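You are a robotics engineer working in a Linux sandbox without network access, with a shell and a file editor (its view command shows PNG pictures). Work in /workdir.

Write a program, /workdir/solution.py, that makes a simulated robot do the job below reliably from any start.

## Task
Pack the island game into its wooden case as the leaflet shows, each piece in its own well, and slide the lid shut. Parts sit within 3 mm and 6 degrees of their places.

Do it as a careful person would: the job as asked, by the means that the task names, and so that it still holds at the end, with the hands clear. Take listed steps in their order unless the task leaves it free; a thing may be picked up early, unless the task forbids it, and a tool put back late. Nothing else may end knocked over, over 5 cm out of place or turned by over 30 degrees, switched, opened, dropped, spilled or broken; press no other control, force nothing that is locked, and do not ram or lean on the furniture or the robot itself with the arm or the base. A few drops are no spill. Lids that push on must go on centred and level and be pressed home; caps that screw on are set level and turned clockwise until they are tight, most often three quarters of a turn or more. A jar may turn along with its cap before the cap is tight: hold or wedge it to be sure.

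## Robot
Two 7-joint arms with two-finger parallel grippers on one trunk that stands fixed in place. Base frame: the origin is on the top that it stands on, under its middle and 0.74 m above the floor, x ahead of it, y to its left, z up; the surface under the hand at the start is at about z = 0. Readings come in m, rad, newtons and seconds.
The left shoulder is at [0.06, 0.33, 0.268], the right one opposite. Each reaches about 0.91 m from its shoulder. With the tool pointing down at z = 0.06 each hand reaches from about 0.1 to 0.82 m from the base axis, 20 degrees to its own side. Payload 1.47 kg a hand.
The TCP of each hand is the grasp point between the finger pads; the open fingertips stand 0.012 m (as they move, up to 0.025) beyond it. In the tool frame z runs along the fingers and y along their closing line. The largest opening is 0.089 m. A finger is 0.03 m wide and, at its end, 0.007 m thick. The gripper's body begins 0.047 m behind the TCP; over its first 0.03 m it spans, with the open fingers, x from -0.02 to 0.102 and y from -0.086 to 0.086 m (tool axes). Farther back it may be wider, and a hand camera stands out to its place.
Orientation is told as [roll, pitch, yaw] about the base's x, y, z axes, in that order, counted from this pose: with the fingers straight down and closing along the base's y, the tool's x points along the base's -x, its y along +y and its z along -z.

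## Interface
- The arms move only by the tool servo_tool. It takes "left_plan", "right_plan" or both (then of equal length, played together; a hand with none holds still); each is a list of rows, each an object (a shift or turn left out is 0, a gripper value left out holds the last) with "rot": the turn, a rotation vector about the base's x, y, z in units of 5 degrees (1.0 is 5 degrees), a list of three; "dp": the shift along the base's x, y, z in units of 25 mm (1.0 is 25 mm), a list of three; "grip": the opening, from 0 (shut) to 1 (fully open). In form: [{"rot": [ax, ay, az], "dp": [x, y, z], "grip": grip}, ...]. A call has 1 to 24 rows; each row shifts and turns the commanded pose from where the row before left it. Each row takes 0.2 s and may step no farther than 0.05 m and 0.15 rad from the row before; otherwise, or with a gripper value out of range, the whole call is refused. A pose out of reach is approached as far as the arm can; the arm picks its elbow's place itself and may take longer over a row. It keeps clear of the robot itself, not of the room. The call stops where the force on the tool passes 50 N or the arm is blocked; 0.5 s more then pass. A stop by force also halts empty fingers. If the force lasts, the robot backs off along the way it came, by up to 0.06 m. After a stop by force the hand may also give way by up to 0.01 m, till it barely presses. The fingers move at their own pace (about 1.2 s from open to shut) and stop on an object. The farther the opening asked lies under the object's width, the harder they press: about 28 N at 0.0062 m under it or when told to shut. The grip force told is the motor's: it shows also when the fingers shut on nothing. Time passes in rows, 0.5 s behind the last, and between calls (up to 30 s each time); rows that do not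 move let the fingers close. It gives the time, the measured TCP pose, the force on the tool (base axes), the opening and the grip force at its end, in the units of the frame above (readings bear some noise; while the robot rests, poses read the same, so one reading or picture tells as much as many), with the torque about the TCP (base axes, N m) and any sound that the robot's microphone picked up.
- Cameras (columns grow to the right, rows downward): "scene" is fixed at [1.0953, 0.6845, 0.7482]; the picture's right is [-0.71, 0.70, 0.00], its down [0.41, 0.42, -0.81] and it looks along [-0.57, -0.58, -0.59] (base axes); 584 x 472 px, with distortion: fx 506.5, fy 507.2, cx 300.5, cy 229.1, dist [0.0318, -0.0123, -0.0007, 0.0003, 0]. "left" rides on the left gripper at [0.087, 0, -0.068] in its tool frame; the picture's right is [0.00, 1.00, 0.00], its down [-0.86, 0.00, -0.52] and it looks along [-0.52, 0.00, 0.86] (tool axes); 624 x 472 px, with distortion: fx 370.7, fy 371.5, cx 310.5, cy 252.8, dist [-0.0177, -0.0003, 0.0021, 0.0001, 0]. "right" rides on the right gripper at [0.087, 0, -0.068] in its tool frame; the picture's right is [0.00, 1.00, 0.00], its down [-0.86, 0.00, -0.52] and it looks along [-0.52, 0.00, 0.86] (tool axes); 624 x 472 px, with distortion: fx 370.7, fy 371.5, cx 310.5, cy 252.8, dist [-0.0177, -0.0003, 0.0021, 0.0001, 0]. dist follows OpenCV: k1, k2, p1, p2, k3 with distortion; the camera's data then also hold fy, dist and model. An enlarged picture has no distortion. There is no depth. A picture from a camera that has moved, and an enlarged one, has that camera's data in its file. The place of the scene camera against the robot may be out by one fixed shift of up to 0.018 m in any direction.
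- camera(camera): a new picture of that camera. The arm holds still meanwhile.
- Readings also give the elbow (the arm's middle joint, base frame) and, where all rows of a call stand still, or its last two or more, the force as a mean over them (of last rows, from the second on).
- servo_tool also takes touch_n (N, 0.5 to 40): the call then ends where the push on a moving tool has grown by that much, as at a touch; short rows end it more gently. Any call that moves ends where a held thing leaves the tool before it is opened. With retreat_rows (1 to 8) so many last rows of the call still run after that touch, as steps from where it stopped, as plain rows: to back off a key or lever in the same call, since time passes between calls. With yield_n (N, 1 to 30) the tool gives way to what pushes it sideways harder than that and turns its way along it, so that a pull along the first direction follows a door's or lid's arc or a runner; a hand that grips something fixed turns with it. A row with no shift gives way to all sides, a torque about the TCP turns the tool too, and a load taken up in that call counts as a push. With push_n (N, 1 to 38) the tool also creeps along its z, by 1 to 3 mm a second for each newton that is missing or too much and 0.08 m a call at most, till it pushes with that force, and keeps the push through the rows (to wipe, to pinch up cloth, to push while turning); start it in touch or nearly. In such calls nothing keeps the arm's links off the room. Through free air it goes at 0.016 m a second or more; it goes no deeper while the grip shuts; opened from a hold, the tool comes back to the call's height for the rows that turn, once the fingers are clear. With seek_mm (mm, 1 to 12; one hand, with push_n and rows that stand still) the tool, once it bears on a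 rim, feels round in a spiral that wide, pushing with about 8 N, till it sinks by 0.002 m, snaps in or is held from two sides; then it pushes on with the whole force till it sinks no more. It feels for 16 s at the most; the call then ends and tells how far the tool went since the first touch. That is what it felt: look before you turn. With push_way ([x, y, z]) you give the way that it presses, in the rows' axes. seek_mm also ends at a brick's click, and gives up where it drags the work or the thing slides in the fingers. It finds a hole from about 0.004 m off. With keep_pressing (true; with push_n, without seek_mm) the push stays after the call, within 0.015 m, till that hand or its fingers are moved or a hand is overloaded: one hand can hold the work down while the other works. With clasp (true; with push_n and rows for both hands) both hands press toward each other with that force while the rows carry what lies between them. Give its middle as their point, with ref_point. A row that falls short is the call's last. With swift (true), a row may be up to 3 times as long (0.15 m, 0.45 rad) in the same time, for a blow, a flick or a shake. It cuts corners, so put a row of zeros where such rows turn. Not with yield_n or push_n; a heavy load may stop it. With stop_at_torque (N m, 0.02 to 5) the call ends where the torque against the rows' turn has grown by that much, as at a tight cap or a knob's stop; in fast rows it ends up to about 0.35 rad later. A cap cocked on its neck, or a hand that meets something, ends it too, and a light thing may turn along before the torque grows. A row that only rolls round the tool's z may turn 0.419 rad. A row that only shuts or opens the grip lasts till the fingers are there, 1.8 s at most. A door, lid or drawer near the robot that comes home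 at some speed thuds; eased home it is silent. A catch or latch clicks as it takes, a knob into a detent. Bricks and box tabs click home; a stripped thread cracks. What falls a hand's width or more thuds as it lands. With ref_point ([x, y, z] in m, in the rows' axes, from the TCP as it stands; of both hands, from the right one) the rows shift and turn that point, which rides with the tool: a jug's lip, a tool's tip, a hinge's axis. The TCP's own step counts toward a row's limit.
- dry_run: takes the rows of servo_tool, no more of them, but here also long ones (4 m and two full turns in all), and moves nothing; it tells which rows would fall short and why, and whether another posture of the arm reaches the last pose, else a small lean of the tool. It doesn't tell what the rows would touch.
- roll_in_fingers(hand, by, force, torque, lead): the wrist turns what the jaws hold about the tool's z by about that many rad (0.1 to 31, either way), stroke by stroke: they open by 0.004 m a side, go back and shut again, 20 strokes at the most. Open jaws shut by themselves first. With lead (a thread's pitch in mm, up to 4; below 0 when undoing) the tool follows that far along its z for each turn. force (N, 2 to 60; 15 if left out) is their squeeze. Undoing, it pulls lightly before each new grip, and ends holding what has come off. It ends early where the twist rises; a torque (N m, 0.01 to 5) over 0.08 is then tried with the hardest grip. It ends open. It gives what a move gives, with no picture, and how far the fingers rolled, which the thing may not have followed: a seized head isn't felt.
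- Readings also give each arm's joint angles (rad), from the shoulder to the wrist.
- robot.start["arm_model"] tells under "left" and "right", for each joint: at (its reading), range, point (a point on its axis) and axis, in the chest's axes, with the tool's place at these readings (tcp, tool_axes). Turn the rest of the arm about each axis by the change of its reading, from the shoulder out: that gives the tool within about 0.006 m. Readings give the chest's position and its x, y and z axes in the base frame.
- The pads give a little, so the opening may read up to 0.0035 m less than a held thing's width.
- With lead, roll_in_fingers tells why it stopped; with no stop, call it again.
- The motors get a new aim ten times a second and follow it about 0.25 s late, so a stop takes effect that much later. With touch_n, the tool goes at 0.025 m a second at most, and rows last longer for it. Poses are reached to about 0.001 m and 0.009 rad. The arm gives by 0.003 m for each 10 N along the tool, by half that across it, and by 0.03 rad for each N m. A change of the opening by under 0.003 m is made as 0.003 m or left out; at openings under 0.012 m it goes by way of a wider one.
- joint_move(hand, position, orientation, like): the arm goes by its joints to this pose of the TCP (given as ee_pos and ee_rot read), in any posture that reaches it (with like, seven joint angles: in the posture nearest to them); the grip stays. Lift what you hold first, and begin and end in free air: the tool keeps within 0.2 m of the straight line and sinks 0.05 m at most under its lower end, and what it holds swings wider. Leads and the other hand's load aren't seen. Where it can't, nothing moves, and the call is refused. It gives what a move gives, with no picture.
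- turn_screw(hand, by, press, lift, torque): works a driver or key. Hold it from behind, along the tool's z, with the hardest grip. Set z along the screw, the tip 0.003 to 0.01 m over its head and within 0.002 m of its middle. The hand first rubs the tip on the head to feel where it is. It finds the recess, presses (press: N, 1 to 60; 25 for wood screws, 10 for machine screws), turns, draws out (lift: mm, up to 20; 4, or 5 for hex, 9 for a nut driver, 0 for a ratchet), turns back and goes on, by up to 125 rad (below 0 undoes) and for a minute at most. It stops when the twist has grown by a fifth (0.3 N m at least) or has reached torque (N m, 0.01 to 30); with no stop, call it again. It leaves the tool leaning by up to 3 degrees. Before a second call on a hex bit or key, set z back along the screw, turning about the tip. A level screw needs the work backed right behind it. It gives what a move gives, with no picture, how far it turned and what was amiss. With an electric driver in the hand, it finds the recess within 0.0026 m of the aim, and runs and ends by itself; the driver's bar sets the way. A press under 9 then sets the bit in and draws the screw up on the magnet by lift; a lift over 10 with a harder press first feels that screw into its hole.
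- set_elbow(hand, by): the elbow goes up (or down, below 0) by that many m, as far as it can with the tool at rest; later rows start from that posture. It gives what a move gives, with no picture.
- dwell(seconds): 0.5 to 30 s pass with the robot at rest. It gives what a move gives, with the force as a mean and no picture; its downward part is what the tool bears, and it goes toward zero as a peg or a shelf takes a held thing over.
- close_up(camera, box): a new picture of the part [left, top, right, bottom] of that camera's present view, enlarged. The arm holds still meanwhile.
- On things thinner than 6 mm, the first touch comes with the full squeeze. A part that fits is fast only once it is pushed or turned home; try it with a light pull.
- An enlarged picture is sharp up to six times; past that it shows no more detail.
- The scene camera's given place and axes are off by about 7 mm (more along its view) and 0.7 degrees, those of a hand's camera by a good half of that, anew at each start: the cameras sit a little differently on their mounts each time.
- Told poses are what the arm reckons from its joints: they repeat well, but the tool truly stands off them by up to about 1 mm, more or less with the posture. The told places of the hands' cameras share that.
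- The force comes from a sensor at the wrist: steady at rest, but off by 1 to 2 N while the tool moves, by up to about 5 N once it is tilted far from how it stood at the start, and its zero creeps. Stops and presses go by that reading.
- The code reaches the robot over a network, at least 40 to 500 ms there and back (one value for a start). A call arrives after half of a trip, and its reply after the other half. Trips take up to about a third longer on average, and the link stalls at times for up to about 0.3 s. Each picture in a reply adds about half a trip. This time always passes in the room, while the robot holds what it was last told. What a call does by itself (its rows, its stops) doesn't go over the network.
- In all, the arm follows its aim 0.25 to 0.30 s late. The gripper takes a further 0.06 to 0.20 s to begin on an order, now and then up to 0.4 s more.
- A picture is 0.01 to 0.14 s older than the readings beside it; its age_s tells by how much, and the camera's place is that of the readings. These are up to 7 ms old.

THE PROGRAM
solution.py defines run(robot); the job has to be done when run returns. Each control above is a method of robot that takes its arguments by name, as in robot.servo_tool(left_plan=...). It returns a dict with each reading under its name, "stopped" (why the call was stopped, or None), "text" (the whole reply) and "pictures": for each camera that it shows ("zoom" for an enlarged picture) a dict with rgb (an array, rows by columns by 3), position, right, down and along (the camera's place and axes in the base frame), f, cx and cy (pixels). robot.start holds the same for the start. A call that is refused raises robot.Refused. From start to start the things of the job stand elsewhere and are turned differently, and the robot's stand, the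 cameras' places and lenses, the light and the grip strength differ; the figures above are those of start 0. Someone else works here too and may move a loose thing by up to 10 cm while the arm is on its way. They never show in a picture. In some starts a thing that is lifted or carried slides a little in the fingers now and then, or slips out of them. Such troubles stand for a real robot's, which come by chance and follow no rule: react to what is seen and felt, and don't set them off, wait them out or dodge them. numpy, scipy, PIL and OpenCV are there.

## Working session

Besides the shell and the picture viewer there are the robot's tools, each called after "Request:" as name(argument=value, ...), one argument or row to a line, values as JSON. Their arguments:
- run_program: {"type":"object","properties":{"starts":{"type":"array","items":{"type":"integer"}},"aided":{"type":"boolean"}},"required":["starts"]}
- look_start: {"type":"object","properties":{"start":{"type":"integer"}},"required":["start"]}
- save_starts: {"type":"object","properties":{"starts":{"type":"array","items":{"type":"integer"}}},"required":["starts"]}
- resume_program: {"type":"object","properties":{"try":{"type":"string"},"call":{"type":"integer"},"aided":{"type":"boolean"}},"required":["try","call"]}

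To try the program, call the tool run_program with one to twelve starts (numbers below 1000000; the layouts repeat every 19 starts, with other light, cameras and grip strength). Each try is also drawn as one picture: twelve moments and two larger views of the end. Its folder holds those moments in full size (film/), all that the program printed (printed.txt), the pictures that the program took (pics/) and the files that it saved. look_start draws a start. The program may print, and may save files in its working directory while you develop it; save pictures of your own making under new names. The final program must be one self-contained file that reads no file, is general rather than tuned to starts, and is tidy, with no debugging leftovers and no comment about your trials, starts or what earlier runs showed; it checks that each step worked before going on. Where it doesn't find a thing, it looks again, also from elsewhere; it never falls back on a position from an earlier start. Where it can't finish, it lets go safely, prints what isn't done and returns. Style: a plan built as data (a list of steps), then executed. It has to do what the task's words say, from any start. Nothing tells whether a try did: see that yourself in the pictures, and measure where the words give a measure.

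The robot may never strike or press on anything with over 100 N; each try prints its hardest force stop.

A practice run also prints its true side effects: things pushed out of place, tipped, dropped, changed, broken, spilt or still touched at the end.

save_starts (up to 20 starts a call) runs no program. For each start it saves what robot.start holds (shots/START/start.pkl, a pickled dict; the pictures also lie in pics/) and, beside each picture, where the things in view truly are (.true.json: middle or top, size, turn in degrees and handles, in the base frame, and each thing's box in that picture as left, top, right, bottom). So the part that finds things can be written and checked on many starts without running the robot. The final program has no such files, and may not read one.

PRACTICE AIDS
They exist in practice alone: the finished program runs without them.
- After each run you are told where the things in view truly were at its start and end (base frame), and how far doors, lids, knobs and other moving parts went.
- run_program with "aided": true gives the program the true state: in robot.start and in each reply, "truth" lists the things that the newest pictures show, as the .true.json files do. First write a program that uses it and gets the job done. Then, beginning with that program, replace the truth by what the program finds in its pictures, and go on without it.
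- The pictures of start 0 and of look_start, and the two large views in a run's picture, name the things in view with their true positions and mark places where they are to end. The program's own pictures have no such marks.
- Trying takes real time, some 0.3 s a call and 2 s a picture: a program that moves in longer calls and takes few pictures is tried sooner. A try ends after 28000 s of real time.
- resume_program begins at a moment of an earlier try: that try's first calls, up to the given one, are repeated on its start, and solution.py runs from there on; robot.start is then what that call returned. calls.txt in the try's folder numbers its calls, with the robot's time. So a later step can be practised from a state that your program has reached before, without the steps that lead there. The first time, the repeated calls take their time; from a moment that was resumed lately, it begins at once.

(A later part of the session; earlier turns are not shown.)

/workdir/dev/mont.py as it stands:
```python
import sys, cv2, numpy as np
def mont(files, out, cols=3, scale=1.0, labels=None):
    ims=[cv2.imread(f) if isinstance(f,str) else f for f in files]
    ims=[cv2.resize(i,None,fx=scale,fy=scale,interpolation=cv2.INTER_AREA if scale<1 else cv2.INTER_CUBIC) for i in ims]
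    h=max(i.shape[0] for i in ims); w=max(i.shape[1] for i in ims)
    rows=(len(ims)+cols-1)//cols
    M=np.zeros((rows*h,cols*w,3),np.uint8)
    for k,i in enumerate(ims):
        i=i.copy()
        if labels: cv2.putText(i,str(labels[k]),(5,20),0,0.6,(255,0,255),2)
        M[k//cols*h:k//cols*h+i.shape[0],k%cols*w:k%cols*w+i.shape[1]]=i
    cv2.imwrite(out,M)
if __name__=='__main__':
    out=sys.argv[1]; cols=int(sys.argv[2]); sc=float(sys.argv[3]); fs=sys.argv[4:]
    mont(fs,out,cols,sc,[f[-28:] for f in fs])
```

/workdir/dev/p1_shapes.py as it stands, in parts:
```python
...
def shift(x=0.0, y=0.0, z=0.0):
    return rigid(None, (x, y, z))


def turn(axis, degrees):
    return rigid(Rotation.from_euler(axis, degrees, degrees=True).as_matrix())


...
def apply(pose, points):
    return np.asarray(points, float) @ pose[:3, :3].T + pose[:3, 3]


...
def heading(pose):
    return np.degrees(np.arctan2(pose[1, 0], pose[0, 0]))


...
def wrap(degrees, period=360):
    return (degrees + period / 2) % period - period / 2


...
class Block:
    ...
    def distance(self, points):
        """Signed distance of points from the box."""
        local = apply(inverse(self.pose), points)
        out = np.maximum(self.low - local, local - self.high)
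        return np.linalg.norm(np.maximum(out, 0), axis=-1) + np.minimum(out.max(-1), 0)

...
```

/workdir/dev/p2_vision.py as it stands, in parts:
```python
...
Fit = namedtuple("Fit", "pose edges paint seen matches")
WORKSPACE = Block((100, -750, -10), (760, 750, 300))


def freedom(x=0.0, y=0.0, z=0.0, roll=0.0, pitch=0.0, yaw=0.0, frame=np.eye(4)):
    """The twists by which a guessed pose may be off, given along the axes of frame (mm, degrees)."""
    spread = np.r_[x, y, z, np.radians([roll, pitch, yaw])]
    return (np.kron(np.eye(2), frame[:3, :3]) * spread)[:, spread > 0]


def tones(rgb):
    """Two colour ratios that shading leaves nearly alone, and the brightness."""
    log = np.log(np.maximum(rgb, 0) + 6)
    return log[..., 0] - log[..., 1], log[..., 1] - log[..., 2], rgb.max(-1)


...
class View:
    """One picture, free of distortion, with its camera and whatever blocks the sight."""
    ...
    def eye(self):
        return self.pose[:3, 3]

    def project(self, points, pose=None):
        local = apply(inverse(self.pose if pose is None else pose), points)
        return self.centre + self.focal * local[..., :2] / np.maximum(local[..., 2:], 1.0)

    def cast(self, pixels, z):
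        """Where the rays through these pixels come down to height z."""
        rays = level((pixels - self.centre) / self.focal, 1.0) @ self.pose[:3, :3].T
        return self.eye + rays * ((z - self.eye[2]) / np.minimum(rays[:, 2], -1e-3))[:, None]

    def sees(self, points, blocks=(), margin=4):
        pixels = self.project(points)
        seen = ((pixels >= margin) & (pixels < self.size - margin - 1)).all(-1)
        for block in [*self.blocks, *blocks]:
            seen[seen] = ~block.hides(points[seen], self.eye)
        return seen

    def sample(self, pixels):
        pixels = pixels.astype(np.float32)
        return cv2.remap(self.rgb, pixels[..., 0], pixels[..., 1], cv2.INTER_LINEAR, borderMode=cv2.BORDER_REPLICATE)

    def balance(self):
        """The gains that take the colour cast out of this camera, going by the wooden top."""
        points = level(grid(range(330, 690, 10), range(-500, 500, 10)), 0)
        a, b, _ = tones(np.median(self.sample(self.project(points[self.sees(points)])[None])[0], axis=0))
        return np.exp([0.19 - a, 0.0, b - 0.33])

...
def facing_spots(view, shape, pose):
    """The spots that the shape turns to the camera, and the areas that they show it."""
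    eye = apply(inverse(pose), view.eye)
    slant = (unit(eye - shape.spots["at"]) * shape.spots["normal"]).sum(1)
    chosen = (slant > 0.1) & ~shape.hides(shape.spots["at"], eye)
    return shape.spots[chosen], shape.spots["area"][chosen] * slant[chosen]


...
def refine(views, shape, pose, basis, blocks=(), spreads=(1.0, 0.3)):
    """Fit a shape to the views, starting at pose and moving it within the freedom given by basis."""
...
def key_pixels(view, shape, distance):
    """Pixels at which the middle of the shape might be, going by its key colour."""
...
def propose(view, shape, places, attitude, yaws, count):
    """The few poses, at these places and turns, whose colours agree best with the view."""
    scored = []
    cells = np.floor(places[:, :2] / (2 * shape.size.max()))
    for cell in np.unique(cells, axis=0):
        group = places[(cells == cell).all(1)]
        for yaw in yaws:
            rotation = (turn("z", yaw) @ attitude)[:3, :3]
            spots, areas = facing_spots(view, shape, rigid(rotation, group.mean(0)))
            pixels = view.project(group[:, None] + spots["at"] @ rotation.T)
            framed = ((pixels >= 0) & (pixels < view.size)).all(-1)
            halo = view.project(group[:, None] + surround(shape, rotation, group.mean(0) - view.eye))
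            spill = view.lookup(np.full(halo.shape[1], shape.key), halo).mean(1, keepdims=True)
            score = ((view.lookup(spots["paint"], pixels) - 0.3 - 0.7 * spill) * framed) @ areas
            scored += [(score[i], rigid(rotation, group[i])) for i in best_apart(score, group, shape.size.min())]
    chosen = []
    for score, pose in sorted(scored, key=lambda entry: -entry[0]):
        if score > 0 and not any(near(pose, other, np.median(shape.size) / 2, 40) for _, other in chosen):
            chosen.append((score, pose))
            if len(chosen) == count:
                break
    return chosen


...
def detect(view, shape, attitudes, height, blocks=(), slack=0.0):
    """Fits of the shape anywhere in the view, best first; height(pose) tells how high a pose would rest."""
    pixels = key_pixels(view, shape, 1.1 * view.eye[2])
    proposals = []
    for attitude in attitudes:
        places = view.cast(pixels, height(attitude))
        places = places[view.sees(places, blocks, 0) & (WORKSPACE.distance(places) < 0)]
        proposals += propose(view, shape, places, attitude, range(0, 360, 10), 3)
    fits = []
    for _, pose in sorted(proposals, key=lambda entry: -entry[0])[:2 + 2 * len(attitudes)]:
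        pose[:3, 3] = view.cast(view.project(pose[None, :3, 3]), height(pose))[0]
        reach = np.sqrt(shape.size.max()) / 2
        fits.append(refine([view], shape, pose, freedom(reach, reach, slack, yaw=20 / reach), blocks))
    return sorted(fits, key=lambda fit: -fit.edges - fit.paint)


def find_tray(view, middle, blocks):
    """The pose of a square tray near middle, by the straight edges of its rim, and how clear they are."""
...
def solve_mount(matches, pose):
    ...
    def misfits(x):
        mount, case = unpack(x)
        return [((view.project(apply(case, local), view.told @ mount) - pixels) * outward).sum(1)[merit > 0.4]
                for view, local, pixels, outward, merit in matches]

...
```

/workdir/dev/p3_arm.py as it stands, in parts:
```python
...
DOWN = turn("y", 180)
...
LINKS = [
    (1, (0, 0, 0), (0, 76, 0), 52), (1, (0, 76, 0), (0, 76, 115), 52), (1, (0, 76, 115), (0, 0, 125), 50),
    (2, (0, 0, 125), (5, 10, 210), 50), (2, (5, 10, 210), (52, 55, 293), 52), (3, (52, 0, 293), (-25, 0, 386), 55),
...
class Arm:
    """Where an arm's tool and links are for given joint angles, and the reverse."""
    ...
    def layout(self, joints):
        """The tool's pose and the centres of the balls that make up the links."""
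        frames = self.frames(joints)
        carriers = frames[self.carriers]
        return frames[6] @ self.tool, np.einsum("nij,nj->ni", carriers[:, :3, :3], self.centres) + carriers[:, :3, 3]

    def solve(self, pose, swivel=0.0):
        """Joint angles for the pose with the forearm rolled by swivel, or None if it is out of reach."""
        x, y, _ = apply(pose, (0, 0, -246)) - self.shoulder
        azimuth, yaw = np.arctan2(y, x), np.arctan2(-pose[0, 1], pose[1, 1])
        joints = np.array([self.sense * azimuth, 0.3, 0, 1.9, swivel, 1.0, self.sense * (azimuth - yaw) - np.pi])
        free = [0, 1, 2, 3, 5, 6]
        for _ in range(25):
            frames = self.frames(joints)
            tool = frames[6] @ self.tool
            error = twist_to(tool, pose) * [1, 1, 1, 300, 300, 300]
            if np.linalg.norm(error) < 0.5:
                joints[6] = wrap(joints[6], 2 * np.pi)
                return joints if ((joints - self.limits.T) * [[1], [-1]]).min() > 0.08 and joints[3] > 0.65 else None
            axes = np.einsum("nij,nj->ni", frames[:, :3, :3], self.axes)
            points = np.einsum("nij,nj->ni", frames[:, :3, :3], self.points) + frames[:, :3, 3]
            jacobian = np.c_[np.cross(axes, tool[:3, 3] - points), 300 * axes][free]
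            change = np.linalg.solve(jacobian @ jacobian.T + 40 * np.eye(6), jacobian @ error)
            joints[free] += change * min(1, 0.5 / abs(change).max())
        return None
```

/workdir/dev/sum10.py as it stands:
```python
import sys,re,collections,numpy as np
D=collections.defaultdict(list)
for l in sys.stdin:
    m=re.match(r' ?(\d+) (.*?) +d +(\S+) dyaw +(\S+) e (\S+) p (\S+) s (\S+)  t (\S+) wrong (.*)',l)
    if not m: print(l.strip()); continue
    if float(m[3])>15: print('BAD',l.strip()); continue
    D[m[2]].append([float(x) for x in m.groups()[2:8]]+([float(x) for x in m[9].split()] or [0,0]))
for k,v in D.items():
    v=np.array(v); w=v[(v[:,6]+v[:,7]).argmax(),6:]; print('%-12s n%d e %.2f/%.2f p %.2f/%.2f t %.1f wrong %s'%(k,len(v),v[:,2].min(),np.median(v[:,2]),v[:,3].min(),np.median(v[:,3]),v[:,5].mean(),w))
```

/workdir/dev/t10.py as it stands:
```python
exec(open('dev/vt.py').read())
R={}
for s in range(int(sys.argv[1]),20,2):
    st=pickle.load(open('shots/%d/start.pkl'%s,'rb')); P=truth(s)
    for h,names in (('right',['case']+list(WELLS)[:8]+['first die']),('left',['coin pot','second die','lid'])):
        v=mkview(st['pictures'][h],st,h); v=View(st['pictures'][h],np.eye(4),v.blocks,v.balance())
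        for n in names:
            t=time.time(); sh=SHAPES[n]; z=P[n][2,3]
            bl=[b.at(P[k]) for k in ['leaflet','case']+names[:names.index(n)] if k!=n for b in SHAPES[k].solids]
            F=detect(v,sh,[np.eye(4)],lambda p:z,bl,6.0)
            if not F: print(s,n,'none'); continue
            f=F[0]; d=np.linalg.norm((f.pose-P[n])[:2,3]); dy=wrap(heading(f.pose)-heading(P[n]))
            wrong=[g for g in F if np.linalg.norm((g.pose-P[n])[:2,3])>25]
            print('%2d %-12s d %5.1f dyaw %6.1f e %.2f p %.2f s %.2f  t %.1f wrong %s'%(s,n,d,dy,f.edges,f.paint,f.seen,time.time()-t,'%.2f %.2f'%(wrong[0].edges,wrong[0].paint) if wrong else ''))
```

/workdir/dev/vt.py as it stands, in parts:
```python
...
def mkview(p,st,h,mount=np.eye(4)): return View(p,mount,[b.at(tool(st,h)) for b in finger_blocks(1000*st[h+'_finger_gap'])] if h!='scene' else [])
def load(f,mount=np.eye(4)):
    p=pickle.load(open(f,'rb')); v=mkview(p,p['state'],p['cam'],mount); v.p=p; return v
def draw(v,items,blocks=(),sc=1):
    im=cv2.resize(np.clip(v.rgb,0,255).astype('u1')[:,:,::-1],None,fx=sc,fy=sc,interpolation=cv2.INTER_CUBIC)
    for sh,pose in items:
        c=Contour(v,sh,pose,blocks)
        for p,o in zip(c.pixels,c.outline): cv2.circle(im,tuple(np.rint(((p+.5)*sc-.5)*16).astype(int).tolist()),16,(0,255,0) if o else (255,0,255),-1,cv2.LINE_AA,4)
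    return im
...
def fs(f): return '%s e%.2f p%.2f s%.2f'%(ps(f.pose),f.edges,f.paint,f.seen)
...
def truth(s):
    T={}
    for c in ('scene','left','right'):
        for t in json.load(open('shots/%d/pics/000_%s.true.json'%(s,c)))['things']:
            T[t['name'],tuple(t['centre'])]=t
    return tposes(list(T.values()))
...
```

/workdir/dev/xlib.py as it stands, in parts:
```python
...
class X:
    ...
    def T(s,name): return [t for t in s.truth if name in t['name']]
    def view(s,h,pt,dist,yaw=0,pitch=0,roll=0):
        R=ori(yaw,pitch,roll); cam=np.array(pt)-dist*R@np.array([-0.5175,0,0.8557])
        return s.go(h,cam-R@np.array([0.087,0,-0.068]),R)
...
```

View /workdir/dev/m.png

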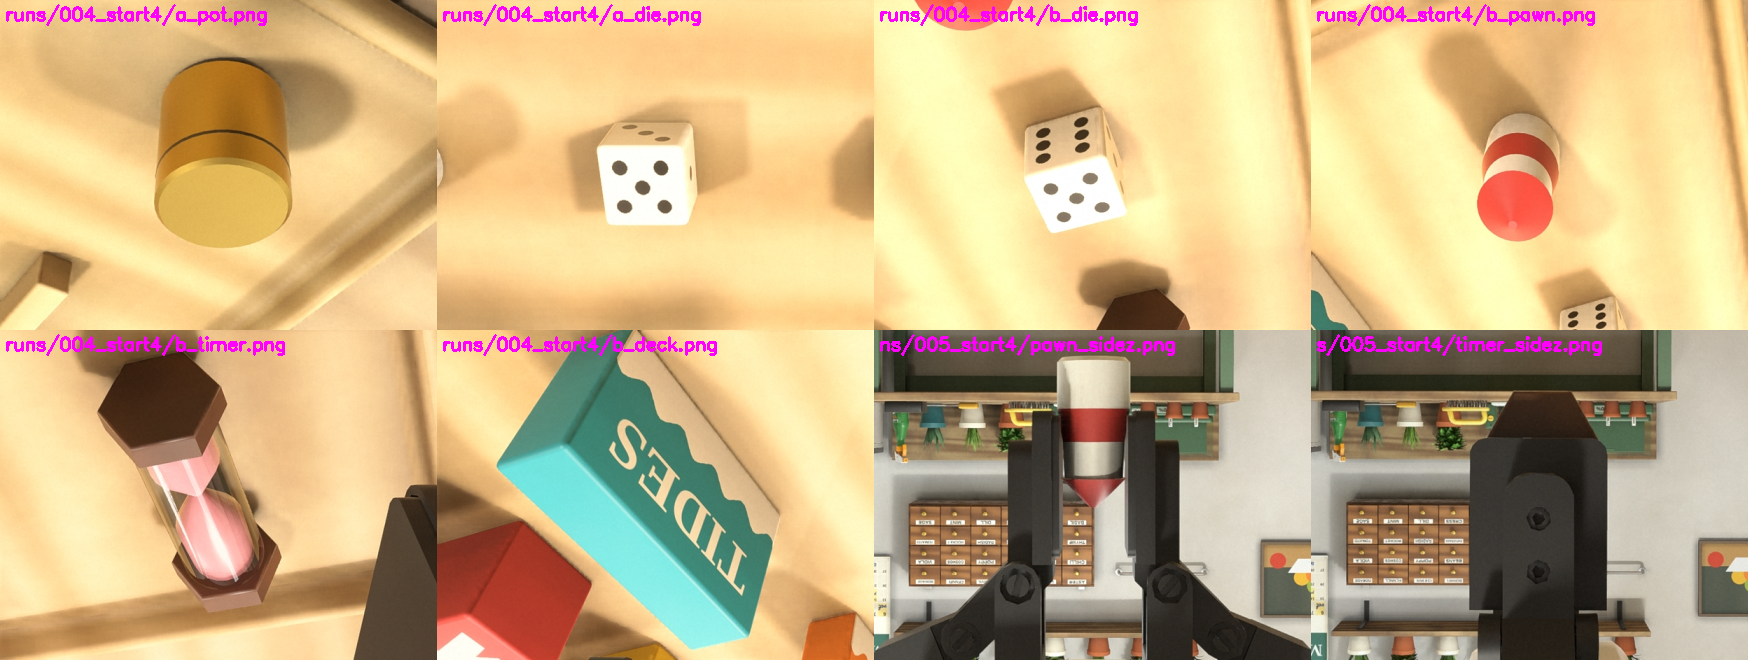

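```bash
cd /workdir && python3 - <<'EOF'
f='dev/p2_vision.py'; s=open(f).read()
s=s.replace("0.7 * spill) * framed) @ areas\n","0.7 * spill) * framed) @ areas / np.sqrt(areas.sum())\n")
s=s.replace('''    pixels = key_pixels(view, shape, 1.1 * view.eye[2])
''','''    pixels = key_pixels(view, shape, 1.1 * view.eye[2])
    pixels = pixels[view.sees(view.cast(pixels, 8), blocks, 0)]
''')
s=s.replace("places = places[view.sees(places, blocks, 0) & (WORKSPACE.distance(places) < 0)]","places = places[WORKSPACE.distance(places) < 0]")
s=s.replace("range(0, 360, 10), 3)","range(0, 360, 10), 6)").replace("[:2 + 2 * len(attitudes)]","[:4 + 2 * len(attitudes)]")
s=s.replace("key=lambda fit: -fit.edges - fit.paint)","key=merit, reverse=True)")
s=s.replace('''

def freedom(''','''

def merit(fit):
    return (2 * fit.edges + fit.paint) / 3 * min(1.0, 0.6 + fit.seen)


def freedom(''',1)
s=s.replace("(760, 750, 300)","(720, 750, 300)")
s=s.replace("for view, local, pixels, outward, merit in matches]","for view, local, pixels, outward, worth in matches]").replace("sum(1)[merit > 0.4]","sum(1)[worth > 0.4]")
import re
head,tail=s.split("def freedom(",1)
tail=re.sub(r'\bmerit\b(?!, reverse)','worth',tail)
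open(f,'w').write(head+"def freedom("+tail)
f='dev/t10.py'; s=open(f).read()
s=s.replace("for b in SHAPES[k].solids]","for b in SHAPES[k].solids[:4]]")
open(f,'w').write(s)
f='dev/p3_arm.py'; s=open(f).read()
s=s.replace("(1, (0, 0, 0), (0, 76, 0), 52), (1, (0, 76, 0), (0, 76, 115), 52), (1, (0, 76, 115), (0, 0, 125), 50),","(1, (0, 0, 0), (0, 84, 0), 55), (1, (0, 84, 0), (0, 80, 115), 58), (1, (0, 80, 115), (0, 0, 125), 52),")
s=s.replace("with the forearm rolled by swivel","with the upper arm rolled by swivel").replace("0.3, 0, 1.9, swivel, 1.0,","0.3, swivel, 1.9, 0, 1.0,").replace("[self.sense * azimuth, 0.3","[self.sense * azimuth - swivel, 0.3").replace("free = [0, 1, 2, 3, 5, 6]","free = [0, 1, 3, 4, 5, 6]")
open(f,'w').write(s)
EOF
export OMP_NUM_THREADS=1 OPENBLAS_NUM_THREADS=1; (timeout 550 python3 dev/t10.py 0 > dev/o0.txt 2>&1 &  timeout 550 python3 dev/t10.py 1 > dev/o1.txt 2>&1; wait); cat dev/o0.txt dev/o1.txt | python3 dev/sum10.py
cat > dev/t11.py <<'EOF'
exec(open('dev/vt.py').read())
for s in range(20):
    st=pickle.load(open('shots/%d/start.pkl'%s,'rb')); P=truth(s); o='%2d'%s
    for h in ('right','left'):
        v=mkview(st['pictures'][h],st,h); T=P[h+' tray']; t=time.time()
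        bl=[b.at(P[k]) for k in P if 'tray' not in k for b in SHAPES[k].solids[:4]]
        p,c=find_tray(v,T[:2,3]+[60,-50],bl); o+=' | %s %5.1f c %.2f t%.1f'%((p-T)[:2,3].round(),wrap(heading(p)-heading(T),90),c,time.time()-t)
    print(o)
st=pickle.load(open('shots/4/start.pkl','rb')); a=Arm(st,'right')
for A,B in (((430,-400,130),(450,100,130)),((380,-450,130),(520,170,130)),((620,-400,130),(400,-100,130))):
  for sw in (0,-.6):
    q=[a.solve(shift(*p)@turn('z',180)@DOWN,k) for p,k in ((A,sw),(B,0))]; print([a.layout(x)[0][:3,3].round().tolist() for x in np.linspace(*q,5)])
EOF
python3 dev/t11.py
```

```text
0 blue box none
BAD 0 orange deck  d  24.0 dyaw   -1.5 e 0.55 p 0.75 s 1.00  t 1.8 wrong 0.39 1.00
0 first die none
BAD 2 orange deck  d 392.9 dyaw -174.9 e 0.51 p 0.85 s 0.80  t 1.7 wrong 0.51 0.85
BAD 2 first die    d 341.4 dyaw    2.7 e 0.36 p 0.61 s 1.00  t 2.1 wrong 0.36 0.61
BAD 4 orange deck  d 391.8 dyaw  179.6 e 0.44 p 0.94 s 1.00  t 2.1 wrong 0.44 0.94
BAD 6 orange deck  d 242.9 dyaw  179.5 e 0.43 p 0.82 s 1.00  t 2.4 wrong 0.43 0.82
BAD 6 lighthouse   d 273.5 dyaw  100.3 e 0.28 p 0.50 s 0.97  t 1.3 wrong 0.28 0.50
BAD 8 orange deck  d 375.1 dyaw   -2.2 e 0.53 p 0.98 s 0.70  t 2.2 wrong 0.53 0.98
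8 second die none
BAD 10 orange deck  d 239.3 dyaw   -0.2 e 0.47 p 0.78 s 1.00  t 2.4 wrong 0.47 0.78
BAD 12 orange deck  d 205.3 dyaw   -1.3 e 0.53 p 0.81 s 0.92  t 2.0 wrong 0.53 0.81
BAD 12 lighthouse   d 173.2 dyaw   39.1 e 0.40 p 0.59 s 0.81  t 0.6 wrong 0.40 0.59
BAD 12 first die    d 614.6 dyaw    0.5 e 0.91 p 0.78 s 0.33  t 0.7 wrong 0.91 0.78
BAD 14 orange deck  d 252.5 dyaw    1.9 e 0.60 p 0.86 s 1.00  t 2.9 wrong 0.60 0.86
BAD 16 orange deck  d 397.8 dyaw    0.9 e 0.35 p 0.99 s 0.93  t 2.4 wrong 0.35 0.99
BAD 16 lighthouse   d 193.6 dyaw    1.2 e 0.37 p 0.60 s 0.96  t 0.9 wrong 0.37 0.60
BAD 18 orange deck  d 300.8 dyaw    0.7 e 0.49 p 0.78 s 1.00  t 1.9 wrong 0.49 0.78
BAD 18 lighthouse   d 288.4 dyaw  -79.5 e 0.33 p 0.61 s 1.00  t 0.7 wrong 0.33 0.61
BAD 18 first die    d 276.5 dyaw  -33.7 e 0.39 p 0.67 s 1.00  t 1.6 wrong 0.39 0.67
BAD 1 orange deck  d 321.4 dyaw   -0.2 e 0.42 p 0.72 s 0.86  t 1.6 wrong 0.42 0.72
BAD 5 sand timer   d 475.4 dyaw  -51.4 e 0.43 p 0.43 s 0.49  t 0.6 wrong 0.43 0.43
BAD 7 blue box     d 421.0 dyaw  -82.0 e 0.38 p 0.30 s 1.00  t 0.3 wrong 0.38 0.30
BAD 7 orange deck  d 407.9 dyaw -175.7 e 0.40 p 0.92 s 0.93  t 1.7 wrong 0.40 0.92
BAD 9 orange deck  d 227.1 dyaw   -2.7 e 0.67 p 0.79 s 0.71  t 2.5 wrong 0.67 0.79
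BAD 11 orange deck  d 232.9 dyaw  179.8 e 0.35 p 1.00 s 1.00  t 2.2 wrong 0.35 1.00
BAD 11 lighthouse   d 294.8 dyaw  -60.1 e 0.28 p 0.54 s 1.00  t 0.6 wrong 0.28 0.54
BAD 13 second die   d 284.1 dyaw -154.9 e 0.36 p 0.65 s 1.00  t 1.0 wrong 0.36 0.65
BAD 17 orange deck  d 326.3 dyaw -179.8 e 0.47 p 0.82 s 1.00  t 1.6 wrong 0.47 0.82
BAD 17 lighthouse   d 290.6 dyaw  -40.3 e 0.26 p 0.40 s 1.00  t 0.9 wrong 0.26 0.40
BAD 17 first die    d 259.4 dyaw  -84.4 e 0.29 p 0.64 s 1.00  t 1.4 wrong 0.29 0.64
BAD 17 second die   d 388.3 dyaw -177.9 e 0.34 p 0.63 s 1.00  t 1.2 wrong 0.34 0.63
BAD 19 orange deck  d 183.3 dyaw    0.8 e 0.38 p 0.93 s 1.00  t 2.4 wrong 0.38 0.93
case         n20 e 0.86/0.94 p 0.81/0.90 t 0.7 wrong [0.45 0.44]
red box      n20 e 0.90/0.97 p 0.55/0.81 t 0.6 wrong [0.61 0.78]
green box    n20 e 0.84/0.94 p 0.53/0.79 t 0.6 wrong [0.31 0.3 ]
yellow box   n20 e 0.92/0.96 p 0.41/0.77 t 0.7 wrong [0. 0.]
teal deck    n20 e 0.84/0.93 p 0.64/0.74 t 0.5 wrong [0.56 0.52]
sand timer   n19 e 0.63/0.83 p 0.77/0.86 t 1.2 wrong [0.36 0.72]
lighthouse   n14 e 0.82/0.86 p 0.38/0.55 t 1.1 wrong [0.25 0.53]
coin pot     n20 e 0.63/0.91 p 0.66/0.95 t 0.4 wrong [0. 0.]
second die   n17 e 0.76/0.87 p 0.63/0.70 t 1.4 wrong [0.36 0.68]
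lid          n20 e 0.69/0.91 p 0.67/0.92 t 0.6 wrong [0.61 0.63]
blue box     n18 e 0.78/0.96 p 0.42/0.79 t 0.6 wrong [0.42 0.33]
first die    n15 e 0.64/0.76 p 0.55/0.66 t 1.6 wrong [0.44 0.7 ]
orange deck  n4 e 0.86/0.91 p 0.90/0.95 t 1.8 wrong [0.38 0.94]
 0 | [-1.  9.]  -0.0 c 0.85 t0.4 | [-18. -14.]   0.0 c 0.73 t0.5
 1 | [-20.  16.]   0.0 c 0.82 t0.4 | [8. 8.]  -1.0 c 0.91 t0.5
 2 | [1. 5.]  -1.0 c 0.84 t0.4 | [-3. -1.]  -1.0 c 0.90 t0.5
 3 | [3. 5.]   1.0 c 0.93 t0.4 | [ -6. -49.]   1.0 c 0.79 t0.4
 4 | [4. 0.]   0.0 c 0.78 t0.4 | [  95. -201.]  -8.0 c 0.68 t0.4
 5 | [-7. -1.]   1.0 c 0.69 t0.4 | [-10. -12.]   0.0 c 0.73 t0.4
 6 | [-4. -2.]   0.0 c 0.89 t0.4 | [ 116. -198.]   4.0 c 0.65 t0.6
 7 | [28. 18.]   1.0 c 0.64 t0.4 | [ 3. -2.]   0.0 c 0.69 t0.4
 8 | [-0. 14.]  -1.0 c 0.90 t0.4 | [-3. -2.]   0.0 c 0.78 t0.4
 9 | [118.  16.]  -2.0 c 0.73 t0.4 | [-14. -16.]   0.0 c 0.68 t0.4
10 | [0. 2.]   0.0 c 0.90 t0.4 | [-4. -4.]   0.0 c 0.83 t0.4
11 | [-12.  -2.]   0.0 c 0.97 t0.4 | [-2.  2.]   0.0 c 0.79 t0.4
12 | [-4. -2.]   0.0 c 0.93 t0.4 | [-4. -2.]   0.0 c 0.76 t0.4
13 | [-8.  6.]   0.0 c 0.95 t0.5 | [-1.  3.]  -0.0 c 0.95 t0.5
14 | [24. 14.]   2.0 c 0.80 t0.4 | [ 3. -1.]  -1.0 c 0.68 t0.4
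15 | [0. 4.]   0.0 c 0.93 t0.4 | [-7. -5.]   0.0 c 0.86 t0.5
16 | [-16.  19.]  -1.0 c 0.88 t0.4 | [ -7. -13.]   0.0 c 0.74 t0.4
17 | [14. 18.]   0.0 c 0.92 t0.4 | [-1. -1.]  -1.0 c 0.89 t0.5
18 | [ 2. -2.]   0.0 c 0.99 t0.4 | [-3. -3.]  -0.0 c 0.73 t0.5
19 | [ 0. 16.]   1.0 c 0.94 t0.4 | [-12.   0.]   0.0 c 0.83 t0.5
[[430.0, -400.0, 130.0], [491.0, -301.0, 140.0], [519.0, -176.0, 143.0], [508.0, -38.0, 140.0], [450.0, 100.0, 130.0]]
[[430.0, -400.0, 130.0], [494.0, -314.0, 150.0], [526.0, -188.0, 155.0], [513.0, -43.0, 146.0], [450.0, 100.0, 130.0]]
[[380.0, -450.0, 130.0], [503.0, -358.0, 160.0], [584.0, -205.0, 169.0], [594.0, -17.0, 158.0], [520.0, 170.0, 130.0]]
[[380.0, -450.0, 130.0], [504.0, -387.0, 179.0], [592.0, -228.0, 194.0], [599.0, -22.0, 171.0], [520.0, 170.0, 130.0]]
[[620.0, -400.0, 130.0], [588.0, -301.0, 135.0], [538.0, -216.0, 137.0], [473.0, -148.0, 135.0], [400.0, -100.0, 130.0]]
[[620.0, -400.0, 130.0], [584.0, -306.0, 124.0], [534.0, -220.0, 125.0], [470.0, -149.0, 128.0], [400.0, -100.0, 130.0]]
```

```bash
cd /workdir && cat > dev/t12.py <<'EOF'
exec(open('dev/vt.py').read())
ims=[]
for s in (6,12,17):
    st=pickle.load(open('shots/%d/start.pkl'%s,'rb')); P=truth(s); h='right'
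    v=mkview(st['pictures'][h],st,h); v=View(st['pictures'][h],np.eye(4),v.blocks,v.balance())
    ims+=[draw(v,[])]+[cv2.cvtColor((v.map(k)*255).astype('u1'),cv2.COLOR_GRAY2BGR) for k in ('orange','red','pip')]
    for n in ('orange deck','lighthouse'):
        f=refine([v],SHAPES[n],P[n],freedom(6,6,4,yaw=2)); sp,ar=facing_spots(v,SHAPES[n],f.pose); c=v.sample(v.project(apply(f.pose,sp['at']))[None])[0]; print(fs(f))
        for k in np.unique(sp['paint']):
          for top in (0,1):
            m=(sp['paint']==k)&((sp['normal'][:,2]>.5)==top)
            if m.any(): print(n,k,top,np.median(c[m],0).round(),np.round(tones(np.median(c[m],0)),2))
mont(ims,'dev/m.png',4,0.75)
EOF
python3 dev/t12.py
```

```text
[ 513.68 -327.99   22.57] yaw 90.46 lean 0.0 e0.88 p0.60 s1.00
orange deck cream 0 [166. 131.  95.] [  0.23   0.3  165.7 ]
orange deck orange 0 [188. 102.  45.] [  0.58   0.75 187.54]
orange deck orange 1 [253. 222. 167.] [  0.13   0.27 253.48]
[ 597.35 -173.03   23.15] yaw 89.99 lean 0.0 e0.87 p0.42 s1.00
lighthouse red 0 [171.  87.  62.] [  0.64   0.31 171.39]
lighthouse red 1 [238. 120.  95.] [  0.66   0.22 238.1 ]
lighthouse white 0 [207. 162. 125.] [  0.24   0.24 207.35]
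[ 510.81 -377.54   25.71] yaw 89.74 lean 0.0 e0.84 p0.67 s1.00
orange deck cream 0 [132. 102.  74.] [  0.24   0.3  131.86]
orange deck orange 0 [153.  80.  31.] [  0.62   0.85 153.13]
orange deck orange 1 [237. 193. 145.] [  0.2    0.28 237.31]
[ 597.99 -221.8    24.13] yaw 90.04 lean 0.0 e0.82 p0.34 s1.00
lighthouse red 0 [141.  79.  56.] [  0.55   0.32 141.44]
lighthouse red 1 [201.  89.  70.] [  0.78   0.21 200.84]
lighthouse white 0 [179. 125.  99.] [  0.35   0.22 179.25]
[ 522.04 -274.92   29.57] yaw 89.96 lean 0.0 e0.84 p0.63 s1.00
orange deck cream 0 [141. 111.  78.] [  0.23   0.33 140.96]
orange deck orange 0 [158.  81.  30.] [  0.63   0.89 157.62]
orange deck orange 1 [235. 199. 145.] [  0.16   0.3  234.58]
[ 607.91 -117.57   28.32] yaw 90.03 lean 0.0 e0.84 p0.30 s1.00
lighthouse red 0 [151.  72.  45.] [  0.7    0.41 150.97]
lighthouse red 1 [211.  90.  68.] [  0.82   0.26 211.26]
lighthouse white 0 [178. 133.  96.] [  0.28   0.3  177.95]
```

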